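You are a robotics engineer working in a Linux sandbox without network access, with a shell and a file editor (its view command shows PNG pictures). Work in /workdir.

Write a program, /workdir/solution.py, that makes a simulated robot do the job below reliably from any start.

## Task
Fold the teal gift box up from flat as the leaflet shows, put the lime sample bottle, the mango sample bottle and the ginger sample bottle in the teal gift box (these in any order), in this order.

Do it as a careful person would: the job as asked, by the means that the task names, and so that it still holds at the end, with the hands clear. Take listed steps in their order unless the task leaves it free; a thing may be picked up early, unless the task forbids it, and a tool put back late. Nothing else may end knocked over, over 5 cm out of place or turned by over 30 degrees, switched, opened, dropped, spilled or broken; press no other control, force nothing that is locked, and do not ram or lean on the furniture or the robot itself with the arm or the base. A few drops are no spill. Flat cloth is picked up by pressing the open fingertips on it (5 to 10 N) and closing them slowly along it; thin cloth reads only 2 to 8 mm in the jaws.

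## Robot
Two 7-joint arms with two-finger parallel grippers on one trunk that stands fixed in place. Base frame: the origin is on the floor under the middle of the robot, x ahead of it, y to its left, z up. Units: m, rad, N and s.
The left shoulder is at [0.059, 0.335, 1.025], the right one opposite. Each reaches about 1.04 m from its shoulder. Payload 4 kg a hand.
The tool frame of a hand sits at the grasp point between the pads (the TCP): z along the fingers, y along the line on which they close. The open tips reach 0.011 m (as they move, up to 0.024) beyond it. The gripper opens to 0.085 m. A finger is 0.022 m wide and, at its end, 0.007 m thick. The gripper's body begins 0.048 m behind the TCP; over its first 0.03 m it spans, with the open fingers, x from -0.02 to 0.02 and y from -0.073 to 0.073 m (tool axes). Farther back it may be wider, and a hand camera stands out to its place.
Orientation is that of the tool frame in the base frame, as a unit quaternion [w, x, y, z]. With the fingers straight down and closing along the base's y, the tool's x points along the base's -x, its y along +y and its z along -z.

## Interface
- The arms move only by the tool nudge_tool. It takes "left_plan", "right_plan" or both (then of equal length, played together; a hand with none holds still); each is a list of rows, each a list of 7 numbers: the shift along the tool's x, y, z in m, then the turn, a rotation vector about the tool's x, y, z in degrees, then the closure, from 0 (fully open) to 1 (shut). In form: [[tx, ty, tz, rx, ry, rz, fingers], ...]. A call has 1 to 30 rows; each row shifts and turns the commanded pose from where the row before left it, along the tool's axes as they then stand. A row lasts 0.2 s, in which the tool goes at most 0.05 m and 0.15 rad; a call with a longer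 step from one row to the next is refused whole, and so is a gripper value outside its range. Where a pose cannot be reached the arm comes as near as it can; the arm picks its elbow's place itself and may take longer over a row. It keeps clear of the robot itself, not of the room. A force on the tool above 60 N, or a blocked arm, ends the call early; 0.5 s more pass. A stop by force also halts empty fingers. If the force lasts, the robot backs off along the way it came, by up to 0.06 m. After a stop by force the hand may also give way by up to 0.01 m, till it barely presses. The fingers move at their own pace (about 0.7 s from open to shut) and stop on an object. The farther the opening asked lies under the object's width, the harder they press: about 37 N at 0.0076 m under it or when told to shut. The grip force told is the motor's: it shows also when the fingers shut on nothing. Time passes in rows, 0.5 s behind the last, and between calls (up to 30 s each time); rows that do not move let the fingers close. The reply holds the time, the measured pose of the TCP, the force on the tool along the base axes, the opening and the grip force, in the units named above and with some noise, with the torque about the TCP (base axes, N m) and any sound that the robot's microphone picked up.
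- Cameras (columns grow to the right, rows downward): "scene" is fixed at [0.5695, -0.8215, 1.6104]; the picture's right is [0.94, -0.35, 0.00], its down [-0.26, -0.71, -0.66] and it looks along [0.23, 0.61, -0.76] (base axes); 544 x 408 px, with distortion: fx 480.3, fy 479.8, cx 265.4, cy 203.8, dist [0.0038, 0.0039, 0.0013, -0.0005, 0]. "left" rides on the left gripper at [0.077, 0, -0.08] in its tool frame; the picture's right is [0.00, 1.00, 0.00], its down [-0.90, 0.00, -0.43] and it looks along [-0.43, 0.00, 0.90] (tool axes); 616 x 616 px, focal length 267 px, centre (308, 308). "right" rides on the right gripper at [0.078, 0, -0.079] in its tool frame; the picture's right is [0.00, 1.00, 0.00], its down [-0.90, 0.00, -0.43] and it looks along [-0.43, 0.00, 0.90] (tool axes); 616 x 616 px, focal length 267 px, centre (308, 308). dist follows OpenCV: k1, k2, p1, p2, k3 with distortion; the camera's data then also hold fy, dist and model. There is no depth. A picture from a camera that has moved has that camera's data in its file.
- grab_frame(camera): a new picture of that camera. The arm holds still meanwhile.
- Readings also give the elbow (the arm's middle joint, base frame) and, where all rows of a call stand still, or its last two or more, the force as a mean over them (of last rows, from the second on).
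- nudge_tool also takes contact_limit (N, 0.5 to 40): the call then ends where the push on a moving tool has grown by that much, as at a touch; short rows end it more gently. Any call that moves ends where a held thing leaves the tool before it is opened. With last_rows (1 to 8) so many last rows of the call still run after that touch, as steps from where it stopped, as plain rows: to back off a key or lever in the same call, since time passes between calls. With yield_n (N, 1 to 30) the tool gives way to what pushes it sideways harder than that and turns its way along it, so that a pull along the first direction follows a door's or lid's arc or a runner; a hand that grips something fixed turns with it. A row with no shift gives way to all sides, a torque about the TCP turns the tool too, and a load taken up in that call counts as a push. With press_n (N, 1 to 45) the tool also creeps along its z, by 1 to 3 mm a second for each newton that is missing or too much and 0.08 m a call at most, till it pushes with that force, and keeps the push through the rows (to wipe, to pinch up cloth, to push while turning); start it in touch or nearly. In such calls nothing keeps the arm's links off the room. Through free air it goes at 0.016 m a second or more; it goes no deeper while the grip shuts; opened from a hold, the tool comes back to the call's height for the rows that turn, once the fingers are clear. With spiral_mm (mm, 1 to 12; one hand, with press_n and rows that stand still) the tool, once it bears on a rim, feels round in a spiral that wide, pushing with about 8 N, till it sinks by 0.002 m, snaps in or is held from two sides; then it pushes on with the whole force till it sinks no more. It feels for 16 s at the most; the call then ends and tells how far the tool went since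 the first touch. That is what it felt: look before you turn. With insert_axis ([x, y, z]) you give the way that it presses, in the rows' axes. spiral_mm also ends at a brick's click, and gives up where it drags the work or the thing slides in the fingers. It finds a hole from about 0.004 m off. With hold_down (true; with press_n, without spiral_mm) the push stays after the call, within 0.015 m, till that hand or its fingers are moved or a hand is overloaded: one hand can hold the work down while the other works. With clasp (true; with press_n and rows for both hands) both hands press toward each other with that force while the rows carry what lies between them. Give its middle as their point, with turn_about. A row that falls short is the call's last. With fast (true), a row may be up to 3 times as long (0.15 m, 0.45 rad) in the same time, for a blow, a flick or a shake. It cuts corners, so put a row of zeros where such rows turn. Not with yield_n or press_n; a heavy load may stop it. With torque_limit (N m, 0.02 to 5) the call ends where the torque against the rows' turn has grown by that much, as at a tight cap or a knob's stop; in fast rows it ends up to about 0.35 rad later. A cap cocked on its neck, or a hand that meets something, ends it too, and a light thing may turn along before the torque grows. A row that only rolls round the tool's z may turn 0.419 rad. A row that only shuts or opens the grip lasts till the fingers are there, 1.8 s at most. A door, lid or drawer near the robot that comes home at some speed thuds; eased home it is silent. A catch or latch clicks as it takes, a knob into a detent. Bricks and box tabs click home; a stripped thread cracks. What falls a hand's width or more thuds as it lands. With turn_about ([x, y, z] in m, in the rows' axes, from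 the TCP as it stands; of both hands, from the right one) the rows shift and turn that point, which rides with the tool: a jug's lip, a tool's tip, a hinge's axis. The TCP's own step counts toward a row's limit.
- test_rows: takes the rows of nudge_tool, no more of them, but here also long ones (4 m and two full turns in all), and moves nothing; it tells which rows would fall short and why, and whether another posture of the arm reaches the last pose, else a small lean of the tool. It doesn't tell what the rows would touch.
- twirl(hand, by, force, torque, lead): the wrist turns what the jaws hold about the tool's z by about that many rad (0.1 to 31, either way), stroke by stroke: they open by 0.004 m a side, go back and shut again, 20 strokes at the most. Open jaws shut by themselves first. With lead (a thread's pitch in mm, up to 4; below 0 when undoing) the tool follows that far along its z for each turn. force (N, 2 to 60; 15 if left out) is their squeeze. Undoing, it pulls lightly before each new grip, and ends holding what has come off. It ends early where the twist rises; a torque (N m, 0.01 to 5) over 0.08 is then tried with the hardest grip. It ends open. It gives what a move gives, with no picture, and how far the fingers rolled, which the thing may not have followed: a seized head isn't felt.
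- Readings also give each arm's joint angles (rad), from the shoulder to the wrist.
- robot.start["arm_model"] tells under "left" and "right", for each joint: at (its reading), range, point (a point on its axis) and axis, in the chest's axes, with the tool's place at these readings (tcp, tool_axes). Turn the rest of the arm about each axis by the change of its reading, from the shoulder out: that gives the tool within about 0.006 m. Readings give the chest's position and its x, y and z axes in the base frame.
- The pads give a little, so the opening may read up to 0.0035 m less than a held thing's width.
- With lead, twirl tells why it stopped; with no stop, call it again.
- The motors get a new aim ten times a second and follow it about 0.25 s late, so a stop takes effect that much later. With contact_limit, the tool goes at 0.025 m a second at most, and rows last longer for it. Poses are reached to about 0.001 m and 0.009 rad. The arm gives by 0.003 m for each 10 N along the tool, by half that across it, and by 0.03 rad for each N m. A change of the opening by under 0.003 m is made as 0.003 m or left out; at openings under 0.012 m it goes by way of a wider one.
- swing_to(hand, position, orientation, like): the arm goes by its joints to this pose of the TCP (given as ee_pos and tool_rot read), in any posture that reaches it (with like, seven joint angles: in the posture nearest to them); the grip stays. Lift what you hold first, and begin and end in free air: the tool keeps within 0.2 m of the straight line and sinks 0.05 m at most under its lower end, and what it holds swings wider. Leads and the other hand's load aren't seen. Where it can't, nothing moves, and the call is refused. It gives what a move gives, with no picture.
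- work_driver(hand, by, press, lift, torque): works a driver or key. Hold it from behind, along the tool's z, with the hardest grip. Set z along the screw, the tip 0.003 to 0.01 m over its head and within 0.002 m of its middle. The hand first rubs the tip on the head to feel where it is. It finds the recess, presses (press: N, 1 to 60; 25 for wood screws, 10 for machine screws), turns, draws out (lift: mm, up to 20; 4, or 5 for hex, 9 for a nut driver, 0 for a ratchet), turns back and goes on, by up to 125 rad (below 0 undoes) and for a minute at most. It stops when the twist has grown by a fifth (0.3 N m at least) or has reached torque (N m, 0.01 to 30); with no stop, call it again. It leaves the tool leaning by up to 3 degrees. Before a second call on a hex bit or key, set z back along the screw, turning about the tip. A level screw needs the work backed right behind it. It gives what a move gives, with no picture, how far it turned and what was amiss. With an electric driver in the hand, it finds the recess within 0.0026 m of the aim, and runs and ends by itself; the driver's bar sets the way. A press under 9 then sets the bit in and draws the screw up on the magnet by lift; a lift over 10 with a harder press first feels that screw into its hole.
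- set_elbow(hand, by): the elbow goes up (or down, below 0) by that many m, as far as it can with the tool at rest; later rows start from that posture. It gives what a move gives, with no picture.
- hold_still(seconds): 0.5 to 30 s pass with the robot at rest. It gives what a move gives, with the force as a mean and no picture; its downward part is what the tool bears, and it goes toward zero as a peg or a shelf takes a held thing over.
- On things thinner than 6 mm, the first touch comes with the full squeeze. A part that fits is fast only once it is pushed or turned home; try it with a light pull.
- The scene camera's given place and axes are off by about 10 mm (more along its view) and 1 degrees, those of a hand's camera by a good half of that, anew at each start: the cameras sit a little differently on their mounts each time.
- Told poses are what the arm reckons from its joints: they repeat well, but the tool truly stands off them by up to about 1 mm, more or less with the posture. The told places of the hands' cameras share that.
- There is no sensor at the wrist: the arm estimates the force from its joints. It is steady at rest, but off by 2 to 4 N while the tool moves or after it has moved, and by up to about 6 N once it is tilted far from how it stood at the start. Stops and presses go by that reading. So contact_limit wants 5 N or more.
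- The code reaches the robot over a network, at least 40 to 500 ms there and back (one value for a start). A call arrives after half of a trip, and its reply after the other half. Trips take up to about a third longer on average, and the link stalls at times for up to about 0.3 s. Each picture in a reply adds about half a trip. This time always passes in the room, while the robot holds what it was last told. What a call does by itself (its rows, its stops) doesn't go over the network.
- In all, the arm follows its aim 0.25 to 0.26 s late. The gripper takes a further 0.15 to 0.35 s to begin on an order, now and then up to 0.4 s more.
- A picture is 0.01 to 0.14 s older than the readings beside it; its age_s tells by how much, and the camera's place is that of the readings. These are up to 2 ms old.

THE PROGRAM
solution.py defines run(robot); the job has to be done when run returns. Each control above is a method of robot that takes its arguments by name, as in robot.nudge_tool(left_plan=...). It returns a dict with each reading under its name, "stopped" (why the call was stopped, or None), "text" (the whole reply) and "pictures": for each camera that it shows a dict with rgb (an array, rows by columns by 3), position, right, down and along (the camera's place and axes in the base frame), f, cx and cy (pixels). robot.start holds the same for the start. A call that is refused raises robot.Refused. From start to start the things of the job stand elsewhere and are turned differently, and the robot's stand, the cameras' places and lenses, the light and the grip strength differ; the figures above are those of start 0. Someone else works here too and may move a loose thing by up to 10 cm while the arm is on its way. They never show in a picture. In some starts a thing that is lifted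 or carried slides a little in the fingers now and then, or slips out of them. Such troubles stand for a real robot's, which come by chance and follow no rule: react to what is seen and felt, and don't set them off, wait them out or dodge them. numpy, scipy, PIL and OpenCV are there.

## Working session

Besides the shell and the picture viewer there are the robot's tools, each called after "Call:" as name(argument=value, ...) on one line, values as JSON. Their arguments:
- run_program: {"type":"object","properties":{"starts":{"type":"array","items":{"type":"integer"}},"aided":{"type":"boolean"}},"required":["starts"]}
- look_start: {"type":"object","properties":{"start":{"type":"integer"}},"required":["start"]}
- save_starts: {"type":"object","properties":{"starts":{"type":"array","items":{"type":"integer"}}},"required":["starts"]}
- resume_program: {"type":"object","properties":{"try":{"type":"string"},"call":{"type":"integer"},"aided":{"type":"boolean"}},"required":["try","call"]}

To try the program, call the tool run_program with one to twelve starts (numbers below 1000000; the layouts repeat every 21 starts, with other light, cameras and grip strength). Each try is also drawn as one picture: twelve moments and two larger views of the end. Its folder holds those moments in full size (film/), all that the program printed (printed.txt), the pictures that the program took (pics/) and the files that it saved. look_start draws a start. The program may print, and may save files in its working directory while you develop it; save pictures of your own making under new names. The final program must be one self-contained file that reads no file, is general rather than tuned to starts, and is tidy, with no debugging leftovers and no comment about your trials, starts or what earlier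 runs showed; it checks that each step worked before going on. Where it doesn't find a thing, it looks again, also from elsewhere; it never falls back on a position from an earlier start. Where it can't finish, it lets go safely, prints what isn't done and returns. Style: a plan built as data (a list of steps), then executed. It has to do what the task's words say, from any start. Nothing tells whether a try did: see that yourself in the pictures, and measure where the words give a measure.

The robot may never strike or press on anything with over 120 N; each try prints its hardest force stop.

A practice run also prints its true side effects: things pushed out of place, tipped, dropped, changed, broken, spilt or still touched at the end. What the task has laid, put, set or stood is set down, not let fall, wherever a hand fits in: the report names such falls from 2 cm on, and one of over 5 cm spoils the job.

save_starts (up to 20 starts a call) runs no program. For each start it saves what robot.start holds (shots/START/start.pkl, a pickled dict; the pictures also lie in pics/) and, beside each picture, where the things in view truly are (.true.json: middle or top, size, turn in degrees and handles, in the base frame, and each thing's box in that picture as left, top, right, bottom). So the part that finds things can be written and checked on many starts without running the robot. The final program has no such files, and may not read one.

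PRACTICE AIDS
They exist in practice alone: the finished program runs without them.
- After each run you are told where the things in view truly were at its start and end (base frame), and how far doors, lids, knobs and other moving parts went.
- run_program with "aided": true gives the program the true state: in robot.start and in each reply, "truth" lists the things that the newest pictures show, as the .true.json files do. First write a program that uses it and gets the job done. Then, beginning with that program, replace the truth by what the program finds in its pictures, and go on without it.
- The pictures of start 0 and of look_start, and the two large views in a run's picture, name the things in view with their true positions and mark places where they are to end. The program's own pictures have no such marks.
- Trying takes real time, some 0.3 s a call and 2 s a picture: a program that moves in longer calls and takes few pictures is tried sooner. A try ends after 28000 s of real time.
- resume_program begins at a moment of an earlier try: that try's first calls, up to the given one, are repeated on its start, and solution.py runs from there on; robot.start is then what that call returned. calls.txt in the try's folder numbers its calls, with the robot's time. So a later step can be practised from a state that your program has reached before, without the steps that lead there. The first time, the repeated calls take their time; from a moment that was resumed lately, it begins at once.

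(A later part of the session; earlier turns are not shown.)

```bash
cd /workdir && cat src/c_box.py src/d_vision.py
```

```text
# ---------------------------------------------------------------- the things

CARD = 0.003
HALF_WIDTH, HALF_LENGTH, WALL_HEIGHT = 0.0615, 0.1134, 0.048
WALL_HALF_LENGTH, RIM_WIDTH = 0.110, 0.0066

BASE_SHAPE = [(-HALF_WIDTH, -HALF_LENGTH), (-HALF_WIDTH, HALF_LENGTH),
              (HALF_WIDTH, HALF_LENGTH), (HALF_WIDTH, -HALF_LENGTH)]
WALL_SHAPE = [(0, -WALL_HALF_LENGTH), (0, WALL_HALF_LENGTH),
              (WALL_HEIGHT, WALL_HALF_LENGTH), (WALL_HEIGHT, -WALL_HALF_LENGTH)]
EAR_SHAPE = [(0, 0.004), (0, 0.0458), (0.0313, 0.044), (0.0573, 0.0308), (0.0573, 0.0084), (0.0525, 0.004)]
END_SHAPES = {"outer": (WALL_HEIGHT, 0.063, 0.063), "rim": (RIM_WIDTH, 0.0588, 0.0585),
              "inner": (0.046, 0.0585, 0.056)}


class Panel(namedtuple("Panel", "origin out across normal")):
    """A piece of card: `out` runs away from its crease, `normal` is what faced up in the blank."""

    def at(self, out, across=0.0, above=0.0):
        return self.origin + out * self.out + across * self.across + above * self.normal

    def folded(self, angle):
        return self._replace(out=self.out * cos(angle) + self.normal * sin(angle),
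                             normal=self.normal * cos(angle) - self.out * sin(angle))


class Placed:
    """Level axes for something with a centre and a yaw."""

    @property
    def X(self):
        return vec(cos(self.yaw), sin(self.yaw), 0)

    @property
    def Y(self):
        return vec(-sin(self.yaw), cos(self.yaw), 0)

    def at(self, x, y=0.0, z=0.0):
        return self.centre + x * self.X + y * self.Y + z * UP

    def local(self, point):
        return (point - self.centre) @ self.X, (point - self.centre) @ self.Y


class Bench(Placed, namedtuple("Bench", "centre yaw")):
    """A place on the board's front edge, with X pointing onto the board."""


class Box(Placed, namedtuple("Box", "centre yaw folds")):
    """The middle of the box's underside, its turn, and each crease's angle.

    Creases are named (part, side, end), with -1 or 1 along X and Y, and 0 where it doesn't apply.
    """

    def with_folds(self, folds):
        return self._replace(folds={**self.folds, **folds})

    def panels(self):
        """Each piece of card with its outline, by the name of its crease."""
        base = Panel(self.centre + UP * CARD / 2, self.X, self.Y, UP)
        panels = {"base": (base, BASE_SHAPE)}
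        for side in (-1, 1):
            name = ("wall", side, 0)
            wall = Panel(base.at(side * HALF_WIDTH), side * self.X, self.Y, UP).folded(self.folds.get(name, 0))
            panels[name] = (wall, WALL_SHAPE)
            for end in (-1, 1):
                name = ("ear", side, end)
                ear = Panel(wall.at(0, end * WALL_HALF_LENGTH), end * self.Y, wall.out, wall.normal)
                panels[name] = (ear.folded(self.folds.get(name, 0)), EAR_SHAPE)
        for end in (-1, 1):
            panel = Panel(base.at(0, end * HALF_LENGTH), end * self.Y, self.X, UP)
            for part, (length, near, far) in END_SHAPES.items():
                name = (part, 0, end)
                panel = panel.folded(self.folds.get(name, 0))
                panels[name] = (panel, [(0, -near), (0, near), (length, far), (length, -far)])
                panel = panel._replace(origin=panel.at(length))
        return panels

    def unfolded(self, name):
        """The named piece as it lies with its own crease flat."""
        return self.with_folds({name: 0}).panels()[name][0]

    def faces(self, eye):
        """The corners of each piece's face that is turned toward the eye."""
        faces = []
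        for panel, shape in self.panels().values():
            above = np.sign((eye - panel.origin) @ panel.normal) * CARD / 2
            faces.append(panel.at(0, 0, above) + np.array(shape) @ np.array([panel.out, panel.across]))
        return faces

    def posts(self):
        """The finished box's walls as upright posts: rows of x, y, radius and top."""
        spots = [(side * HALF_WIDTH, y, 0.004) for side in (-1, 1) for y in np.linspace(-0.11, 0.11, 31)]
        spots += [(x, end * 0.11, 0.007) for end in (-1, 1) for x in np.linspace(-0.057, 0.057, 15)]
        return [vec(*self.at(x, y)[:2], radius, self.centre[2] + 0.052) for x, y, radius in spots]

    def contains(self, bottle):
        x, y = self.local(bottle.centre)
        return abs(x) < HALF_WIDTH - 0.01 and abs(y) < HALF_LENGTH - 0.015

    def screens(self, eye, point):
        """The faces that may hide the point from the eye."""
        return [face for (panel, _), face in zip(self.panels().values(), self.faces(eye))
                if ((eye - panel.origin) @ panel.normal) * ((point - panel.origin) @ panel.normal) < 0]


BOTTLE_RADIUS, BOTTLE_MIDDLE, BOTTLE_HEIGHT = 0.02, 0.044, 0.091
BOTTLE_PROFILE = [(0.002, 0.02), (0.058, 0.02), (BOTTLE_HEIGHT, 0.0125)]


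class Bottle(namedtuple("Bottle", "centre yaw tilt")):
    """A bottle's middle; its cap is tilted from upright toward the yaw."""

    @property
    def axes(self):
        return rot("z", self.yaw) @ rot("y", self.tilt)

    def faces(self, eye):
        around = np.arange(0, 360, 20)
        rings = [np.stack([radius * cos(around), radius * sin(around), 0 * around + height - BOTTLE_MIDDLE], 1)
                 for height, radius in BOTTLE_PROFILE]
        return [self.centre + np.concatenate(rings) @ self.axes.T]

    def posts(self):
        spots = [(self.centre + self.axes[:, 2] * along, radius)
                 for along, radius in ((-0.03, 0.02), (0.004, 0.02), (0.034, 0.013))]
        return [vec(*spot[:2], radius, spot[2] + radius) for spot, radius in spots]

    def is_near(self, other, distance):
        return self.tilt == other.tilt and np.linalg.norm(self.centre - other.centre) < distance

    def toward(self, other, share):
        return Bottle(self.centre + share * (other.centre - self.centre),
                      self.yaw + share * wrap(other.yaw - self.yaw), self.tilt + share * (other.tilt - self.tilt))

    def hand(self, grip, opening=0.0):
        """The pose of a hand on the bottle; the grip is the hand's attitude in the bottle's axes."""
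        R = self.axes @ grip
        return Pose(self.centre - R[:, 2] * 0.009, R, opening)


def clearance(points, posts):
    """The least gap between the points and the posts."""
    if not len(posts):
        return np.inf
    posts = np.asarray(posts)
    beside = np.linalg.norm(points[:, None, :2] - posts[:, :2], axis=2) - posts[:, 2]
    above = points[:, None, 2] - posts[:, 3]
    return np.where(above > 0, np.hypot(np.maximum(beside, 0), above), beside).min()


def hand_points(pose):
    """Points on the outside of the fingers, the knuckles, the gripper's body and its camera."""
    tip, finger, knuckle = tip_length(pose.opening), pose.opening / 2 + 0.0115, pose.opening * 0.53 + 0.028
    sections = [(0.011, finger, tip), (0.011, finger, tip - 0.025), (0.016, knuckle, tip - 0.046),
                (0.02, knuckle, tip - 0.066), (0.02, 0.06, -0.08), (0.053, 0.045, -0.08), (0.053, 0.045, -0.12)]
    local = [(i * x, j * y, z) for x, y, z in sections for i in (-1, 0, 1) for j in np.linspace(-1, 1, 13)]
    local += [(x, y, z) for x, z in ((0.06, -0.075), (0.1, -0.065), (0.115, -0.1)) for y in (-0.045, 0, 0.045)]
    return pose.p + np.array(local) @ pose.R.T


# ---------------------------------------------------------------- pictures

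class Picture:
    """A picture with its camera's place; `mount` corrects the place (shift, turn, in camera axes)."""

    def __init__(self, data, mount=np.zeros(6)):
        self.data = data
        self.rgb = cv2.GaussianBlur(data["rgb"].astype(np.float32), (0, 0), 0.7)
        self.remount(mount)

    def remount(self, mount):
        told = np.array([self.data["right"], self.data["down"], self.data["along"]]).T
        self.eye = self.data["position"] + told @ mount[:3]
        self.axes = told @ Rotation.from_rotvec(mount[3:]).as_matrix()

    def project(self, points):
        local = (points - self.eye) @ self.axes
        flat = local[..., :2] / np.maximum(local[..., 2:], 0.01)
        return flat * self.data["f"] + (self.data["cx"] - 0.5, self.data["cy"] - 0.5)

    def sample(self, image, pixels):
        """The image's values at the pixels (rows, columns, 2); zero outside it."""
        pixels = pixels.astype(np.float32)
        return cv2.remap(image, pixels[..., 0], pixels[..., 1], cv2.INTER_LINEAR)

    def on_level(self, pixels, z):
        """Where the pixels' rays meet the height z."""
        flat = (pixels - (self.data["cx"] - 0.5, self.data["cy"] - 0.5)) / self.data["f"]
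        rays = np.concatenate([flat, np.ones_like(flat[..., :1])], -1) @ self.axes.T
        return self.eye + rays * (z - self.eye[2]) / np.minimum(rays[..., 2:], -0.05)

    def fill(self, outlines):
        mask = np.zeros(self.rgb.shape[:2], np.uint8)
        for outline in outlines:
            cv2.fillPoly(mask, [np.round(outline * 16).astype(np.int32)], 1, shift=4)
        return mask

    def shade(self, faces):
        return self.fill([cv2.convexHull(self.project(face).astype(np.float32)) for face in faces])

    def silhouette(self, thing, screen=None):
        """Where the thing shows in the picture, less what the screen (a box) hides of it."""
        mask = self.shade(thing.faces(self.eye))
        return mask & ~self.shade(screen.screens(self.eye, thing.centre)) if screen else mask

    def blobs(self, mask, convex=False):
        """The mask's patches with their holes filled, largest first."""
        mask = cv2.morphologyEx(mask.astype(np.uint8), cv2.MORPH_OPEN, np.ones((3, 3)))
        mask = cv2.morphologyEx(mask, cv2.MORPH_CLOSE, np.ones((7, 7)))
        outlines = sorted(cv2.findContours(mask, cv2.RETR_EXTERNAL, cv2.CHAIN_APPROX_SIMPLE)[0],
                          key=cv2.contourArea, reverse=True)
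        return [self.fill([cv2.convexHull(outline) if convex else outline])
                for outline in outlines[:5] if cv2.contourArea(outline) > 120]

    def spread(self, blob, z):
        """The middle, direction and area of a blob laid on the height z."""
        outline = max(cv2.findContours(blob, cv2.RETR_EXTERNAL, cv2.CHAIN_APPROX_SIMPLE)[0], key=cv2.contourArea)
        m = cv2.moments(self.on_level(outline[:, 0], z)[:, :2].astype(np.float32) * 1000)
        area = max(m["m00"], 1e-6)
        return (vec(m["m10"] / area / 1000, m["m01"] / area / 1000, z),
                bearing([m["mu20"] - m["mu02"], 2 * m["mu11"]]) / 2, area)


def tealness(rgb):
    red, green, blue = np.moveaxis(rgb, -1, 0)
    return (np.minimum(green, blue) - red) / (np.maximum(green, blue) + 10)


TEAL = 0.15
FINGERTIP_ROW = 340
BOTTLE_COLOURS = {
    "lime": lambda r, g, b: (g > 0.98 * r + 2) & (b < 0.6 * g),
    "mango": lambda r, g, b: (g - b > 0.33 * r + 5) & (g < 0.92 * r),
    "ginger": lambda r, g, b: (g < 0.6 * r - 2) & (b > 0.42 * g) | (g < 0.82 * r - 2) & (b > g + 2),
}


def overlap(one, other):
    return np.count_nonzero(one & other) / max(np.count_nonzero(one | other), 1)


def align(picture, blob, thing, turning=True, screen=None):
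    """Slide and turn the thing's model onto a blob; returns it and how well the two overlap."""
    middle, direction, _ = picture.spread(blob, thing.centre[2])
    thing = thing._replace(centre=middle)
    for _ in range(3):
        own = picture.silhouette(thing, screen)
        if not own.any():
            return thing, 0.0
        own_middle, own_direction, _ = picture.spread(own, middle[2])
        thing = thing._replace(centre=thing.centre + middle - own_middle,
                               yaw=thing.yaw + turning * wrap(direction - own_direction, 180))
    return thing, overlap(picture.silhouette(thing, screen), blob)


def find_blank(picture):
    """The flat blank's rough place, with its distance judged by its size; None if not in view."""
    for blob in picture.blobs(tealness(picture.rgb) > TEAL):
        box = Box(picture.eye - UP * 0.35, 0.0, {})
        for _ in range(3):
            box, fit = align(picture, blob, box)
            if fit:
                areas = [picture.spread(mask, box.centre[2])[2] for mask in (picture.silhouette(box), blob)]
                box = box._replace(centre=picture.eye + (box.centre - picture.eye) * np.sqrt(areas[0] / areas[1]))
        if fit > 0.8 and picture.eye[2] - box.centre[2] < 0.7:
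            return box
    return None


def find_box(picture, guesses):
    """The box's place and creases, starting from the guess that fits best, and how well it fits.

    Creases given as exactly flat or square are taken as they are.
    """
    blobs = picture.blobs(tealness(picture.rgb) > TEAL)
    if not blobs:
        return guesses[0], 0.0
    aligned = [(guess, *align(picture, blobs[0], guess)) for guess in guesses]
    _, box, _ = max(aligned, key=lambda row: row[2] - abs(row[1].yaw - row[0].yaw) / 500)
    free = [name for name, angle in box.folds.items() if angle not in (0, 90) and name[0] != "ear"]
    start = vec(*box.centre[:2] * 1000, box.yaw, *[box.folds[name] for name in free])

    def placed(values):
        moved = box._replace(centre=vec(*values[:2] / 1000, box.centre[2]), yaw=values[2])
        return moved.with_folds(dict(zip(free, values[3:])))

    values = start
    for reach in (16, 8, 4):
        pairs = find_edges(picture, placed(values), reach)
        values = least_squares(lambda v: np.append(edge_errors(picture, placed(v), pairs), (v - start)[3:] / 12),
                               values, loss="soft_l1", f_scale=reach / 8, ftol=1e-4, max_nfev=15).x
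    return placed(values), overlap(picture.silhouette(placed(values)), blobs[0])


def close_fit(picture, box):
    """How well the box, as known, fits the part of a close picture that the fingers leave free."""
    free = np.zeros(picture.rgb.shape[:2], np.uint8)
    free[:FINGERTIP_ROW] = 1
    teal = cv2.morphologyEx((tealness(picture.rgb) > TEAL) & free, cv2.MORPH_OPEN, np.ones((3, 3)))
    blobs = picture.blobs(cv2.morphologyEx(teal, cv2.MORPH_CLOSE, np.ones((21, 21))))
    return overlap(picture.silhouette(box) & free, blobs[0]) if blobs else 0.0


def ear_angle(picture, box, ear):
    """A folded-in ear's angle, from its bare top edge amid the teal; None if there is none."""
    angles = np.arange(40, 136)
    flat = box.unfolded(ear)
    along = np.linspace(0.012, 0.055, 20)
    heights = np.interp(along, *zip(*EAR_SHAPE[1:4]))
    lines = np.array([[[flat.folded(angle).at(*spot, beside) for spot in zip(along, heights)]
                       for angle in angles] for beside in (-0.004, 0.0, 0.004)])
    left, middle, right = (tealness(picture.sample(picture.rgb, picture.project(line))) for line in lines)
    depth = np.median(np.minimum(left, right) - middle, axis=1)
    return float(angles[depth.argmax()]) if depth.max() > 0.08 else None


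def find_board_edge(picture, box):
    """The board's front edge before the flat blank, where the wood gives way to the white table."""
    inward = np.arange(-0.28, -0.05, 0.001)
    lanes = np.linspace(-0.2, 0.2, 41)
    rgb = picture.sample(picture.rgb, picture.project(box.centre + vec(1, 0, 0) * inward[:, None]
                                                      + vec(0, 1, 0) * lanes[:, None, None]))
    warmth = (rgb[..., 0] - rgb[..., 2]) / (rgb[..., 0] + 10)
    rise = (warmth[:, 4:] - warmth[:, :-4]) * (warmth[:, 4:] > 0.2) * (np.abs(warmth[:, :-4]) < 0.18)
    rise *= rgb[:, :-4].min(-1) > 10
    seen = rise.max(1) > 0.12
    if seen.sum() < 15:
        return None
    found = inward[2:-2][rise.argmax(1)][seen]
    fit = least_squares(lambda v: v[0] + v[1] * lanes[seen] - found, [np.median(found), 0.0],
                        loss="cauchy", f_scale=0.001)
    if (np.abs(fit.fun) < 0.002).sum() < 15:
        return None
    return Bench(box.centre + vec(fit.x[0], 0, 0), -np.degrees(np.arctan(fit.x[1])))


def bottle_blobs(picture, name):
    return picture.blobs(BOTTLE_COLOURS[name](*np.moveaxis(picture.rgb, -1, 0)), convex=True)


def match(picture, blobs, bottle, box=None):
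    outline = picture.silhouette(bottle, box)
    return max((overlap(outline, blob) for blob in blobs), default=0.0)


def find_bottle(pictures, name, box, plausible):
    """The named bottle, standing or lying in or beside the box, that best fits all views; and how well."""
    views = [(picture, bottle_blobs(picture, name)) for picture in pictures]
    shapes = [Bottle(box.at(0, 0, BOTTLE_MIDDLE), 0.0, 0.0)]
    shapes += [Bottle(box.at(0, 0, BOTTLE_RADIUS), yaw, 90.0) for yaw in (0, 90, 180, 270)]
    guesses = [align(picture, blob, shape, shape.tilt > 0, box)[0]
               for picture, blobs in views for blob in blobs for shape in shapes]
    fits = [(bottle, np.mean([match(*view, bottle, box) for view in views]) - 0.05 * (bottle.tilt > 0))
            for bottle in filter(plausible, guesses)]
    return max(fits, key=lambda fit: fit[1], default=(None, 0.0))


def find_edges(picture, box, reach):
    """Pair spots on the box's expected outline with the nearest edge of teal in the picture.

    Returns the spots as weights on the box's corners, the edges' pixels and their outward normals.
    """
    faces = [picture.project(face) for face in box.faces(picture.eye)]
    corners, weights, normals, first = np.concatenate(faces), [], [], 0
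    for name, face in zip(box.panels(), faces):
        raised_ear = name[0] == "ear" and box.folds.get(("wall", name[1], 0))
        for a in range(0 if raised_ear else len(face)):
            b = (a + 1) % len(face)
            along = face[b] - face[a]
            length = np.linalg.norm(along)
            normal = vec(along[1], -along[0]) / (length + 1e-9)
            for k in np.arange(3, min(length, 900) - 2, 4) / length:
                weights.append(np.zeros(len(corners)))
                weights[-1][[first + a, first + b]] = 1 - k, k
                normals.append(normal * np.sign(normal @ (face[a] - face.mean(0))))
        first += len(face)
    weights, normals = np.array(weights), np.array(normals)
    offsets = np.arange(-reach - 3, reach + 3.1, 0.5)
    pixels = (weights @ corners)[:, None] + normals[:, None] * offsets[:, None]
    free = picture.sample(picture.fill(faces), pixels)[:, (offsets > 1.5) & (offsets < 7)].max(1) < 0.5
    rgb = picture.sample(picture.rgb, pixels)
    teal, level = tealness(rgb) > TEAL, rgb @ vec(-1, 0.5, 0.5)
    drop = level[:, 4:-8] + level[:, 5:-7] - level[:, 7:-5] - level[:, 8:-4]
    drop *= teal[:, :-12] & ~teal[:, 12:] & (rgb[:, 12:].max(-1) > 0)
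    best = (drop / (1 + np.abs(offsets[6:-6]) / reach)).argmax(1)
    peak = np.maximum(drop, 0) ** 2 * (np.abs(np.arange(drop.shape[1]) - best[:, None]) <= 3)
    found = free & (peak.sum(1) > 0)
    edges = weights @ corners + normals * (peak @ offsets[6:-6] / (peak.sum(1) + 1e-9))[:, None]
    return weights[found], edges[found], normals[found]


def edge_errors(picture, box, pairs):
    weights, edges, normals = pairs
    corners = picture.project(np.concatenate(box.faces(picture.eye)))
    return ((weights @ corners - edges) * normals).sum(1)


def calibrate(pictures, box):
    """Find the camera's true mount and the flat blank's place from several views of it."""
    def apply(values):
        for picture in pictures:
            picture.remount(values[4:])
        return box._replace(centre=values[:3], yaw=np.degrees(values[3]))

    def errors(values):
        placed = apply(values)
        return np.concatenate([edge_errors(picture, placed, pair) for picture, pair in zip(pictures, pairs)]
                              + [values[4:] / 0.03])

    values = vec(*box.centre, np.radians(box.yaw), *np.zeros(6))
    for reach in (30, 15, 6, 3):
        placed = apply(values)
        pairs = [find_edges(picture, placed, reach) for picture in pictures]
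        values = least_squares(errors, values, loss="cauchy", f_scale=reach / 6, x_scale=0.001).x
    return apply(values), values[4:], errors(values)
```

```bash
cd /workdir && sed -n 1,300p src/e_job.py
```

```text
# ---------------------------------------------------------------- the job

# Distances of the box's middle from the board's front edge.
WALL_STATION, END_STATION, PIVOT, RESTING = 0.072, 0.060, 0.022, 0.11
# The room that the folding takes, as discs (x, y, radius) about its place on that edge.
SWEPT_DISCS = [(PIVOT, 0.0, 0.224), (0.072, 0.165, 0.075), (0.072, -0.16, 0.07), (0.145, -0.147, 0.075)]
HOLDING_FORCE, DRAGGING_FORCE = 30, 11

# Where to look for the blank, and the views of it (distance, lean, roll) that calibrate each camera.
SEARCH_SPOTS = [vec(0.68, -0.1, 0.72), vec(0.68, 0.25, 0.72), vec(0.62, -0.3, 0.72)]
CALIBRATION_VIEWS = {"left": [(0.34, 25, 90), (0.34, 25, 270), (0.31, 35, 180)],
                     "right": [(0.32, 15, 90), (0.32, 15, 270), (0.30, 30, 180), (0.28, 0, 180)]}

# The left hand's ways at a box end. ROLL_OVER holds the flap's bend, the hand's lean and the finger's
# distance from the rim; the others hold the arguments of Job.at_end.
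UNDER_FLAP = [(135, 100, 20), (135, 30, 58), (125, -20, 58), (88, -20, 58)]
ROLL_OVER = [(0, 30, 0.035), (15, 30, 0.035), (30, 30, 0.034), (45, 30, 0.033),
             (60, 28, 0.031), (75, 26, 0.029), (90, 24, 0.027)]
TUCK_IN = [(-31, 40, 20, 36), (-31, 30, 15, 36), (-32, 20, 8, 36), (-33, 12, 3, 36),
           (-33, 7, 0, 36), (-26, 7, 0, 29), (-20, 7, 0, 24)]

# In the box's frame: places for bottles inside it, by preference, and beside it, to stand one up.
SLOTS = [[(0.027, 0.0)], [(-0.02, -0.053), (-0.02, 0.053)],
         [(0.0, -0.068), (0.0, 0.068), (0.027, -0.053), (0.027, 0.053), (-0.02, 0.0), (0.0, 0.0)]]
SPARE_SPOTS = [(0.01, -0.22), (0.01, 0.22), (0.14, -0.1), (0.14, 0.0), (0.14, 0.1), (0.1, -0.22), (0.1, 0.22)]
# The hand's lean and roll in a bottle's own axes.
STANDING_GRIPS = [(25, 180), (35, 180), (45, 180)]
LYING_GRIPS = [(35, 0), (45, 0), (55, 0), (55, 180), (65, 180), (75, 180), (90, 180), (120, 180), (145, 180)]
CARRY_HEIGHTS = (0.012, 0.069, 0.115)
TAKING_OPENINGS, RELEASE_OPENING = (0.078, 0.058), 0.054

Transfer = namedtuple("Transfer", "arm grip opening start end")


class Job:
    """What is known of the box and the bottles, and the actions that change them."""

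    def __init__(self, robot):
        self.arms = self.left, self.right = Arm(robot, "left"), Arm(robot, "right")
        self.box = self.bench = self.doubted = None
        self.clicks, self.pinches = {-1: 0, 1: 0}, {-1: 0, 1: 0}
        self.bottles, self.stowed, self.retakes = {}, set(), dict.fromkeys(BOTTLE_COLOURS, 0)

    # ------------------------------------------------------------ looking

    def partner(self, arm):
        return self.right if arm is self.left else self.left

    def sight_blank(self):
        self.right.park()
        for spot in SEARCH_SPOTS:
            blank = find_blank(self.left.view(spot, 0.42, lean=35))
            if blank:
                return blank
        raise Trouble("the blank is not in sight")

    def survey(self):
        """Calibrate both cameras on the blank, find board and bottles, and choose where to fold."""
        blank, levels = self.sight_blank(), []
        for arm in (self.left, self.right):
            self.partner(arm).park()
            pictures = [arm.view(blank.centre, *view) for view in CALIBRATION_VIEWS[arm.hand]]
            blank, mount, errors = calibrate(pictures, blank)
            if len(errors) < 400 or np.mean(np.abs(errors) < 1) < 0.85:
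                raise Trouble("the views of the blank disagree")
            arm.mount = mount
            levels.append(blank.centre[2])
        self.box = Box(vec(*blank.centre[:2], np.mean(levels)), wrap(blank.yaw, 180), {})
        self.bench = next(filter(None, (find_board_edge(picture, self.box) for picture in pictures[::-1])), None)
        if not self.bench:
            raise Trouble("the board's edge is not in sight")
        self.search_bottles(list(BOTTLE_COLOURS))
        self.bench = self.roomiest_bench()

    def measure_blank(self):
        if self.surveyed():
            self.look(self.box)

    def surveyed(self):
        return self.bench is not None and len(self.bottles) == len(BOTTLE_COLOURS)

    def roomiest_bench(self):
        """The place along the edge where the work stays farthest from the bottles."""
        def merit(bench):
            gap = min(clearance(bench.at(x, y)[None], self.bottle_posts()) - radius for x, y, radius in SWEPT_DISCS)
            awkward = max(0.0, abs(bench.centre[1] + 0.13) - 0.08)
            return min(gap, 0.035) - 0.1 * np.linalg.norm(bench.centre - self.bench.centre) - 0.5 * awkward
        return max((self.bench._replace(centre=self.bench.at(0, y)) for y in np.linspace(-0.15, 0.15, 61)), key=merit)

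    def look(self, *guesses):
        """Measure the box from above, given the ways in which it may lie and be folded by now."""
        self.left.park()
        target, distance = guesses[0].centre, 0.28
        for enough in (0.93, 0.93, 0.92, 0.9, 0.87, 0.85):
            picture = self.right.view(target, distance, heading=wrap(guesses[0].yaw, 180))
            box, fit = find_box(picture, guesses)
            if fit > enough and np.linalg.norm(box.centre - target) < 0.03:
                self.box = box
                self.follow_bottles(picture)
                return picture
            target, distance = (box.centre, 0.29) if fit > 0.85 else ((target + box.centre) / 2, 0.36)
        raise Trouble("the box does not look as it should")

    def follow_bottles(self, picture):
        """Note any bottle that has been put elsewhere, and keep the work clear of it."""
        for name in set(self.bottles) - self.stowed:
            known = self.bottles[name]
            seen, fit = find_bottle([picture], name, self.box, lambda seen: seen.is_near(known, 0.13))
            if fit > 0.75 and not seen.is_near(known, 0.025) and self.on_board(seen):
                self.bottles[name] = seen
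                self.bench = self.roomiest_bench()

    def confirm(self, thing, in_place):
        """Break off if a last look before the touch misses the thing; it is then measured anew."""
        self.doubted = None if in_place or self.doubted == thing else thing
        if self.doubted:
            raise Trouble(f"the {thing} is no longer where it was")

    def on_board(self, bottle):
        x, y = self.bench.local(bottle.centre)
        return -0.02 < x < 0.36 and abs(y) < 0.6

    def spot_bottles(self, arm, target, distance, names, swerve=22):
        """Look at the target from two sides; returns the bottles seen and how well they fit."""
        self.partner(arm).park()
        toward = bearing(target - arm.shoulder)
        pictures = [arm.view(target, distance, lean=38, heading=toward + turn) for turn in (-swerve, swerve)]
        return {name: find_bottle(pictures, name, self.box, self.on_board) for name in names}

    def search_bottles(self, names):
        best = dict.fromkeys(names, 0.55)
        for along, swerve in ((0.2, 22), (0.35, 35), (0.05, 35)):
            for arm in (self.left, self.right):
                target = self.bench.at(0.19, arm.side * along)
                for name, (bottle, fit) in self.spot_bottles(arm, target, 0.35, names, swerve).items():
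                    if fit > best[name]:
                        self.bottles[name], best[name] = bottle, fit
                if min(best.values()) > 0.75:
                    return
            if min(best.values()) > 0.55:
                return
        raise Trouble("not in sight: " + ", ".join(name for name in names if best[name] <= 0.55))

    # ------------------------------------------------------------ moving and holding the box

    def press_down(self, x, y, opening, force):
        """Set the right hand's open fingers on the box's floor."""
        arm = self.right
        pose = tips_at(self.box.at(x, y, CARD + 0.005), attitude(wrap(self.box.yaw, 180)), opening)
        arm.swing(shifted(pose, UP * 0.1))
        arm.move(shifted(pose, UP * 0.06))
        self.confirm("box", close_fit(arm.picture(), self.box) > 0.88)
        arm.move(pose, contact_limit=8)
        arm.move(*[pose] * 5, press_n=force)
        if abs(arm.measured().p[2] + 0.005 - pose.p[2]) > 0.0045:
            raise Trouble("the hand did not land on the box's floor")

    def hold(self, x, y, opening):
        """Hold the box down, without pushing it sideways."""
        arm = self.right
        self.press_down(x, y, opening, HOLDING_FORCE)
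        eased = shifted(arm.aim, arm.force() * vec(1, 1, 0) * 0.0004)
        arm.move(eased, eased, eased, step=0.002, press_n=HOLDING_FORCE, hold_down=True)

    def move_box(self, depth, turn):
        goal = self.bench.at(depth)
        by = wrap(self.bench.yaw + turn - self.box.yaw)
        walls = [side for side in (-1, 1) if self.wall_stands(side)]
        if walls:
            self.carry_box(min(walls, key=lambda side: side * self.box.X @ self.bench.X), goal, by)
        else:
            self.drag_blank(goal, by)

    def measure_place(self, depth, turn):
        self.look(self.box._replace(centre=self.bench.at(depth), yaw=self.bench.yaw + turn), self.box)

    def box_is_at(self, depth, turn):
        x, y = self.bench.local(self.box.centre)
        return abs(x - depth) < 0.004 and abs(y) < 0.012 and abs(wrap(self.box.yaw - self.bench.yaw - turn)) < 2.5

    def drag_blank(self, goal, by):
        arm = self.right
        self.press_down(-0.02 * np.sign(self.box.X @ self.bench.X), 0.0, FULL_OPENING, DRAGGING_FORCE)
        target, R = goal + rot("z", by) @ (arm.measured().p - self.box.centre), rot("z", by) @ arm.aim.R
        for _ in range(4):
            short = (target - arm.measured().p) * vec(1, 1, 0)
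            arm.trace(*[Pose(arm.aim.p + short, R, FULL_OPENING)] * 3, step=0.005, press_n=DRAGGING_FORCE)
            if np.linalg.norm((target - arm.measured().p)[:2]) < 0.0015:
                break
        arm.rise(0.1)

    def carry_box(self, side, goal, by):
        """Pinch a standing long wall and slide the box along; wide turns are made at the board's edge."""
        arm, box = self.right, self.box
        toward = bearing(goal - arm.shoulder)
        heading = toward - by / 2 + wrap(box.yaw + 90 + by / 2 - toward, 180)

        def pinch(centre, turn, height, opening=0.0):
            point = centre + rot("z", turn) @ box.X * side * HALF_WIDTH + UP * height
            return tips_at(point, attitude(heading + turn), opening)

        arm.swing(pinch(box.centre, 0, 0.12))
        arm.move(*[pinch(box.centre, 0, 0.07, 0.04)] * 2)
        self.confirm("box", close_fit(arm.picture(), box) > 0.88)
        arm.move(pinch(box.centre, 0, 0.02, 0.04), contact_limit=8)
        arm.grip(0.0)
        if not 0.001 < arm.opening() < 0.006:
            raise Trouble("the wall is not between the fingers")
        if abs(by) > 45:
            pivot = self.bench.at(PIVOT)
            route = [pinch(pivot, turn, 0.021) for turn in np.linspace(0, by, 27)]
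        else:
            route = [pinch(box.centre + (goal - box.centre) * k, by * k, 0.021) for k in np.linspace(0, 1, 7)]
        arm.attempt(*route, pinch(goal, by, 0.02), step=0.015)
        arm.grip(0.04)
        arm.rise(0.1)

    # ------------------------------------------------------------ folding

    def fold_wall(self, side):
        """Lift the overhanging long wall and lay it right over, so that it springs back upright.

        The last part goes slowly, since there the wall's ears come to bear on the end flaps.
        """
        arm, name = self.left, ("wall", side, 0)
        self.hold(-side * 0.025, 0.0, FULL_OPENING)
        flat = self.box.unfolded(name)
        heading = bearing(-flat.out) - 28
        R = attitude(heading, 58)

        def push(angle):
            wall = flat.folded(angle)
            radius = np.interp(angle, (0, 90, 120, 180), (0.045, 0.032, 0.036, 0.043))
            lead = np.interp(angle, (0, 90, 120, 150, 195), (0, 0.007, 0.006, 0, -0.005))
            return tips_against(wall.at(radius, 0, -CARD / 2) - flat.out * lead, -wall.normal, R)

        under = push(-10)
        clear = Pose(under.p + flat.out * 0.06 + UP * 0.15, attitude(heading, 15), 0.0)
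        arm.swing(clear)
        arm.move(shifted(under, flat.out * 0.05 + UP * 0.03), shifted(under, flat.out * 0.04), under)
        arm.move(*map(push, range(0, 121, 10)), step=0.015)
        arm.move(*map(push, np.linspace(123, 192, 24)))
        arm.move(*map(push, range(170, 59, -15)), shifted(push(60), flat.out * 0.05 + UP * 0.01), clear)
        self.right.rise(0.1)

    def measure_wall(self, side):
        self.look(*[self.box.with_folds({("wall", side, 0): angle, ("ear", side, -1): ears, ("ear", side, 1): ears})
                    for angle, ears in ((91, -42), (78, -28), (60, 0), (35, 0), (0, 0), (105, -45))])

    def wall_stands(self, side):
        return 76 < self.box.folds.get(("wall", side, 0), 0) < 105

    def end_attitude(self, end, lean):
        """The left hand over a box end, leaning outward, its +y finger toward the box."""
        return attitude(bearing(-end * self.box.Y), lean, 270)

    def hold_for_end(self, end):
        self.hold(0.0, -end * 0.036, 0.066)

    def fold_ears(self, end):
        """Sweep each ear inward and far over, so that it springs back across the end."""
        arm, R = self.left, self.end_attitude(end, 20)
        box = self.box.with_folds({("wall", -1, 0): 90, ("wall", 1, 0): 90})
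        self.hold_for_end(end)
        for count, side in enumerate(side for side in (-end, end) if not self.ear_is_in(side, end)):
            flat = box.unfolded(("ear", side, end))

            def push(angle):
                ear = flat.folded(angle)
                return tips_against(ear.at(0.036, 0.0165, -CARD / 2), -ear.normal, R)

            if count == 0:
                arm.swing(shifted(push(-70), UP * 0.15))
            arm.move(shifted(push(-70), UP * 0.05), *map(push, np.linspace(-70, 175, 14)))
            arm.move(*map(push, (150, 120, 90, 60)), shifted(push(60), UP * 0.05))
        arm.rise(0.1)
        self.right.rise(0.1)

    def measure_ears(self, end):
        ears = [("ear", side, end) for side in (-1, 1)]
        picture = self.look(self.box.with_folds(dict.fromkeys(ears, 90)), self.box)
        self.box = self.box.with_folds({ear: ear_angle(picture, self.box, ear) or 0.0 for ear in ears})

    def ear_is_in(self, side, end):
        return 72 < self.box.folds.get(("ear", side, end), 0) < 108

    def ears_are_in(self, end):
        return self.ear_is_in(-1, end) and self.ear_is_in(1, end)

    def squaring_route(self, end):
        """Poses that push leaning long walls upright, so that their ears lie low enough for the rim."""
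        R, route = self.end_attitude(end, 20), []
        for side in (end, -end):
            if self.box.folds["wall", side, 0] < 89 and not self.end_is_shut(-end):
                wall = self.box.unfolded(("wall", side, 0)).folded(93)
                on = tips_against(wall.at(0.032, end * 0.085, -CARD / 2), -wall.normal, R)
                beside = shifted(on, -wall.normal * 0.018)
                route += [shifted(beside, UP * 0.06), beside, on, on, on, beside, shifted(beside, UP * 0.06)]
```

```bash
cd /workdir && sed -n 300,560p src/e_job.py; cat src/f_plan.py
```

```text
                route += [shifted(beside, UP * 0.06), beside, on, on, on, beside, shifted(beside, UP * 0.06)]
        return route

    def at_end(self, end, out, up, lean, opening=0.0, across=0.0):
        """The pose with the inner fingertip so many millimetres out from and above the end's crease."""
        point = self.box.unfolded(("outer", 0, end)).at(out / 1000, across / 1000, up / 1000)
        return tips_at(point, self.end_attitude(end, lean), opening / 1000, y=opening / 2000)

    def roll_flap(self, end):
        """Lift the flat flap from below, then bend it over the ears with the inner finger."""
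        arm, flat = self.left, self.box.unfolded(("outer", 0, end))

        def lift(angle, lean, radius=0.088):
            flap = flat.folded(angle)
            return tips_against(flap.at(radius, 0, -CARD / 2), -flap.normal, self.end_attitude(end, lean))

        def roll(angle, lean, radius):
            flap = flat._replace(origin=flat.at(-RIM_WIDTH * angle / 90, 0, WALL_HEIGHT)).folded(90 + angle)
            return tips_against(flap.at(radius, 0, -CARD / 2), -flap.normal, self.end_attitude(end, lean), 0.036)

        arm.move(*[self.at_end(end, *row) for row in UNDER_FLAP])
        arm.move(*[lift(angle, np.interp(angle, (30, 80), (58, 35))) for angle in range(0, 81, 10)],
                 lift(90, 30, 0.083), step=0.015)
        arm.trace(*[roll(*ROLL_OVER[0])] * 3)
        arm.trace(*[roll(*row) for row in ROLL_OVER[1:]], step=0.005)

    def prop_flap(self, end):
        """Raise a flap that has sprung half open with the outer finger, the inner one passing over it."""
        arm, flat = self.left, self.box.unfolded(("outer", 0, end))

        def prop(angle, lean, opening):
            point = flat.folded(angle).at(0.028, 0, -CARD)
            return tips_at(point, self.end_attitude(end, lean), opening, y=-opening / 2)

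        arm.move(self.at_end(end, 70, 130, 58, 80), shifted(prop(25, 58, 0.08), flat.out * 0.06), prop(25, 58, 0.08))
        arm.trace(*[prop(angle, 58, 0.08) for angle in range(30, 91, 15)], step=0.008)
        arm.trace(*[prop(90, 58 - 38 * k, 0.08 - 0.044 * k) for k in np.linspace(0, 1, 12)], step=0.005)

    def lock_end(self, end):
        """Pinch the inner wall against the outer one, then press the rim so that the tabs click home."""
        arm, across = self.left, (0, 30, -30)[self.pinches[end] % 3]
        pinch = self.at_end(end, -7, 7, 0, 9.5, across)
        arm.trace(pinch._replace(opening=0.0))
        arm.grip(0.0)
        tucked = 0.007 < arm.opening() < 0.013
        arm.trace(*[shifted(pinch, -UP * 0.003, 0.0)] * 2)
        arm.trace(shifted(pinch, -UP * 0.003, 0.035))
        arm.trace(shifted(pinch, UP * 0.065, 0.035))
        if tucked:
            on_rim = self.at_end(end, -5.4, 52.5, 0, 0, across)
            arm.move(*[shifted(on_rim, UP * 0.02)] * 5, on_rim)
            arm.move(*[on_rim] * 10, press_n=25)
            self.pinches[end] += 1

    def close_end(self, end):
        arm, route = self.left, self.squaring_route(end)
        self.hold_for_end(end)
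        arm.swing(shifted(route[0], UP * 0.06) if route else self.at_end(end, 135, 150, 20))
        arm.move(*route, step=0.02)
        arm.clicks = 0
        if self.end_is_shut(end):
            arm.move(*[self.at_end(end, -22, up, 0, 40) for up in (120, 70, 70)])
            arm.move(self.at_end(end, -22, 7, 0, 40), contact_limit=8)
        else:
            (self.roll_flap if self.box.folds.get(("outer", 0, end), 0) < 20 else self.prop_flap)(end)
            arm.trace(*[self.at_end(end, *row) for row in TUCK_IN], step=0.003)
        self.lock_end(end)
        arm.rise(0.12)
        self.right.rise(0.1)
        self.clicks[end] += arm.clicks

    def measure_end(self, end):
        self.look(*[self.box.with_folds(dict(zip([(part, 0, end) for part in END_SHAPES], angles)))
                    for angles in ((90, 90, 90), (68, 60, 70), (50, 40, 55), (25, 20, 15), (0, 0, 0))])
        if not self.end_is_shut(end):
            self.clicks[end] = self.pinches[end] = 0

    def end_is_shut(self, end):
        return self.box.folds.get(("outer", 0, end), 0) > 80

    def end_is_locked(self, end):
        return self.end_is_shut(end) and (self.clicks[end] >= 2 or self.pinches[end] >= 3)

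    # ------------------------------------------------------------ bottles

    def bottle_posts(self, without=None):
        return [post for name, bottle in self.bottles.items() if name != without for post in bottle.posts()]

    def inspect(self, name):
        """Measure a bottle from close by, searching anew if it has gone; returns whether it is plain to see."""
        for _ in range(3):
            centre = self.bottles[name].centre
            arm = min(self.arms, key=lambda arm: np.linalg.norm(centre - arm.shoulder))
            bottle, fit = self.spot_bottles(arm, centre, 0.25, [name])[name]
            if fit > 0.62 or fit > 0.35 and self.box.contains(bottle):
                self.bottles[name] = bottle
                if np.linalg.norm(bottle.centre - centre) < 0.06:
                    return fit > 0.62
            else:
                self.search_bottles([name])
        raise Trouble(f"the {name} bottle cannot be made out")

    def destinations(self, bottle):
        """Where the bottle may go next, with a cost: a lying one is first stood up beside the box."""
        if bottle.tilt:
            places = [(Bottle(self.box.at(*spot, BOTTLE_MIDDLE), 0.0, 0.0), 0) for spot in SPARE_SPOTS]
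            places += [(Bottle(self.box.at(*spot, BOTTLE_RADIUS), yaw, 90.0), 10)
                       for spot in SPARE_SPOTS[:2] for yaw in (-120, 120)]
        else:
            places = [(Bottle(self.box.at(*spot, CARD + BOTTLE_MIDDLE), 0.0, 0.0), rank)
                      for rank, row in enumerate(SLOTS) for spot in row]
        return [(place, rank / 200 + np.linalg.norm(place.centre - bottle.centre) / 50) for place, rank in places]

    def rate(self, arm, grip, opening, places, posts, laden):
        """The places, turned every way that the hand can reach with room to spare, by falling merit."""
        rated = []
        for place, cost in places:
            yaw = place.yaw if place.tilt else bearing(place.centre - arm.shoulder)
            for turn in range(-30, 31, 10) if place.tilt else range(-120, 121, 10):
                bottle = place._replace(yaw=yaw + turn)
                pose = bottle.hand(grip, opening)
                if arm.reaches(pose) and arm.reaches(shifted(pose, UP * 0.12)):
                    hand = hand_points(pose)
                    gap = clearance(hand, posts)
                    if laden:
                        gap = min(gap, clearance(bottle.faces(None)[0], posts))
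                    if gap > 0 and hand[:, 2].min() > self.box.centre[2] + 0.002:
                        askew = abs(turn) / (2000 if place.tilt else 25000)
                        rated.append((min(gap, opening / 5) - cost - askew, bottle))
        return sorted(rated, key=lambda rating: -rating[0])

    def plan_transfer(self, name):
        """The roomiest way for a hand to take the bottle to its next place; None if there is none."""
        bottle, posts, ways = self.bottles[name], np.array(self.bottle_posts(name) + self.box.posts()), []
        for arm, (lean, roll) in product(self.arms, LYING_GRIPS if bottle.tilt else STANDING_GRIPS):
            grip = attitude(0, lean, roll)
            cost = abs(lean - 35) / 10000 + np.linalg.norm(bottle.centre - arm.shoulder) / 50
            takings = [(*rating, opening) for opening in TAKING_OPENINGS
                       for rating in self.rate(arm, grip, opening, [(bottle, cost)], posts, False)]
            if takings:
                taking, start, opening = max(takings, key=lambda rating: rating[0])
                for leaving, end in self.rate(arm, grip, RELEASE_OPENING, self.destinations(bottle), posts, True):
                    if all(arm.reaches(shifted(start.toward(end, share).hand(grip), UP * 0.06))
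                           for share in np.linspace(0, 1, 13)):
                        ways.append((taking + leaving, Transfer(arm, grip, opening, start, end)))
                        break
        return max(ways, key=lambda way: way[0], default=(0.0, None))[1]

    def carry_route(self, name, way):
        """The hand's poses as two legs: close over the board, then over whatever is in the way."""
        posts = self.bottle_posts(name) + self.box.posts()
        stations = [way.start.toward(way.end, share) for share in np.linspace(0, 1, 25)]

        def height(bottle):
            load = np.concatenate([hand_points(bottle.hand(way.grip, 0.04)), *bottle.faces(None)])
            return next((up for up in CARRY_HEIGHTS if clearance(load + UP * up, posts) > 0.012
                         and load[:, 2].min() + up > self.box.centre[2] + 0.008), CARRY_HEIGHTS[-1])

        least = CARRY_HEIGHTS[1] if self.box.contains(way.start) else CARRY_HEIGHTS[0]
        heights = [max(height(bottle), least) for bottle in stations]
        climb = max(next((k - 2 for k, up in enumerate(heights) if up > CARRY_HEIGHTS[0]), 24), 0)
        return [[shifted(bottle.hand(way.grip), UP * up) for bottle in leg[:-1:3] + leg[-1:]]
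                for leg, up in ((stations[:climb + 1], CARRY_HEIGHTS[0]), (stations[climb:], max(heights)))]

    def take_bottle(self, name, way):
        arm, grasp = way.arm, way.start.hand(way.grip, way.opening)
        self.partner(arm).park()
        arm.swing(shifted(grasp, UP * 0.13))
        arm.move(*[shifted(grasp, UP * 0.08)] * 3)
        _, fit = find_bottle([arm.picture()], name, self.box, lambda seen: seen.is_near(way.start, 0.009))
        self.confirm(f"{name} bottle", fit > 0.35)
        arm.move(grasp, contact_limit=7)
        arm.grip(0.0)
        if not arm.holds_bottle():
            raise Trouble(f"the {name} bottle is not between the fingers")

    def set_down(self, arm, pose):
        """Lower the held bottle till it bears, as it should at the pose; returns whether it did so there."""
        for height, step in ((0.008, 0.004), (-0.008, 0.0015)):
            if arm.attempt(shifted(pose, UP * height), step=step, contact_limit=6):
                break
        return arm.holds_bottle() and arm.aim.p[2] - pose.p[2] < 0.03

    def transfer(self, name, way):
        arm, (low, high) = way.arm, self.carry_route(name, way)
        self.take_bottle(name, way)
        stopped = arm.attempt(*low, *high, step=0.02)
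        if not stopped and not self.set_down(arm, way.end.hand(way.grip)):
            stopped = "it found no footing"
            if arm.holds_bottle():
                arm.attempt(*high[::-1], step=0.02)
        if stopped:
            self.bottles[name] = way.start._replace(centre=vec(*arm.aim.p[:2], way.start.centre[2]))
            raise Trouble(f"the {name} bottle did not reach its place ({stopped})")
        self.bottles[name] = way.end
        arm.grip(RELEASE_OPENING)
        arm.move(shifted(arm.aim, UP * 0.11), step=0.02)

    def make_room(self):
        """Slide the box, with what is in it, away from the bottles that are still outside."""
        inside = [name for name, bottle in self.bottles.items() if self.box.contains(bottle)]
        posts = [post for name in set(self.bottles) - set(inside) for post in self.bottles[name].posts()]
        walls = np.array([vec(*post[:2], self.box.centre[2]) for post in self.box.posts()])
        shifts = [x * self.bench.X + y * self.bench.Y for x in (-0.025, 0, 0.04) for y in (-0.05, 0, 0.05)]
        shifts = [shift for shift in shifts if 0.075 < self.bench.local(self.box.centre + shift)[0] < 0.2]
        shift = max(shifts, key=lambda shift: min(clearance(walls + shift, posts), 0.06) - np.linalg.norm(shift) / 20)
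        self.carry_box(-np.sign(self.box.X @ self.bench.X), self.box.centre + shift, 0.0)
        self.box = self.box._replace(centre=self.box.centre + shift)
        for name in inside:
            self.bottles[name] = self.bottles[name]._replace(centre=self.bottles[name].centre + shift)

    def stow(self, count):
        """Stand a bottle in the box, the middle one first; one that has fallen in is set down anew."""
        loose = sorted(set(self.bottles) - self.stowed, key=lambda name: self.bottles[name].centre[1])
        name = next((name for name in loose if self.box.contains(self.bottles[name])), loose[len(loose) // 2])
        for _ in range(3):
            plain = self.inspect(name)
            inside = self.box.contains(self.bottles[name])
            way = self.plan_transfer(name) if plain and not (inside and self.retakes[name] >= 2) else None
            if not way and not inside:
                self.make_room()
                return
            if way:
                self.retakes[name] += inside
                self.transfer(name, way)
            if self.box.contains(self.bottles[name]):
                self.stowed.add(name)
                return

    def measure_contents(self, count):
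        picture = self.look(self.box)
        for name in sorted(self.stowed):
            bottle, fit = find_bottle([picture], name, self.box, self.box.contains)
            if fit < 0.45 or bottle.tilt != self.bottles[name].tilt:
                tilt = self.bottles[name].tilt
                self.inspect(name)
                if self.bottles[name].tilt > tilt or not self.box.contains(self.bottles[name]):
                    self.stowed.remove(name)
            else:
                self.bottles[name] = bottle

    def holds(self, count):
        return len(self.stowed) >= count

    # ------------------------------------------------------------ letting go

    def let_go(self):
        """Set down any bottle, free both hands and lift them clear of the work."""
        for arm in self.arms if self.box else ():
            arm.resync()
            if arm.holds_bottle():
                arm.attempt(shifted(arm.aim, UP * (self.box.centre[2] + 0.02 - arm.aim.p[2])),
                            step=0.003, contact_limit=6)
            if arm.aim.p[2] < self.box.centre[2] + 0.13:
                arm.grip(min(arm.opening() + 0.016, FULL_OPENING))
                arm.rise(0.13)

    def stand_clear(self):
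        for arm in self.arms:
            arm.park()


# ---------------------------------------------------------------- the plan

Action = namedtuple("Action", "do measure is_done attempts")

# A station is the box's distance from the board's front edge and its turn against that edge.
Step = namedtuple("Step", "what action arguments station")

SURVEY = Action(Job.survey, Job.measure_blank, Job.surveyed, 3)
MOVE_BOX = Action(Job.move_box, Job.measure_place, Job.box_is_at, 6)
FOLD_WALL = Action(Job.fold_wall, Job.measure_wall, Job.wall_stands, 4)
FOLD_EARS = Action(Job.fold_ears, Job.measure_ears, Job.ears_are_in, 4)
CLOSE_END = Action(Job.close_end, Job.measure_end, Job.end_is_locked, 6)
STOW = Action(Job.stow, Job.measure_contents, Job.holds, 8)

PLAN = [
    Step("find the blank, the board's edge and the bottles", SURVEY, (), None),
    Step("fold up the first long wall", FOLD_WALL, (-1,), (WALL_STATION, 0)),
    Step("fold up the second long wall", FOLD_WALL, (1,), (WALL_STATION, 180)),
    Step("fold in the first two ears", FOLD_EARS, (1,), (END_STATION, 30)),
    Step("fold in the other two ears", FOLD_EARS, (-1,), (END_STATION, 210)),
    Step("roll the first end over its ears and lock it", CLOSE_END, (-1,), (END_STATION, 210)),
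    Step("roll the second end over its ears and lock it", CLOSE_END, (1,), (END_STATION, 30)),
    Step("set the box back on the board", MOVE_BOX, (RESTING, 0), None),
    Step("put the first bottle in the box", STOW, (1,), None),
    Step("put the second bottle in the box", STOW, (2,), None),
    Step("put the third bottle in the box", STOW, (3,), None),
]


def carry_out(job, step, refused):
    """Act and measure till the step's check holds; each attempt begins with the box at its station."""
    for _ in range(step.action.attempts):
        if step.action.is_done(job, *step.arguments):
            return
        if step.station:
            carry_out(job, Step("bring the box into place", MOVE_BOX, step.station, None), refused)
        try:
            step.action.do(job, *step.arguments)
        except (Trouble, refused) as trouble:
            print(f"{step.what}: {trouble}")
            job.let_go()
        step.action.measure(job, *step.arguments)
    if not step.action.is_done(job, *step.arguments):
        raise Trouble(f"no attempt to {step.what} succeeded")


def run(robot):
    job, steps = Job(robot), list(PLAN)
    try:
        while steps:
            carry_out(job, steps[0], robot.Refused)
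            steps.pop(0)
        print("The box is folded and holds the three bottles.")
    except (Trouble, robot.Refused) as trouble:
        print(f"Stopped ({trouble}). Not done: " + "; ".join(step.what for step in steps))
    try:
        job.let_go()
        job.stand_clear()
    except (Trouble, robot.Refused) as trouble:
        print(f"The arms could not be parked: {trouble}")
```

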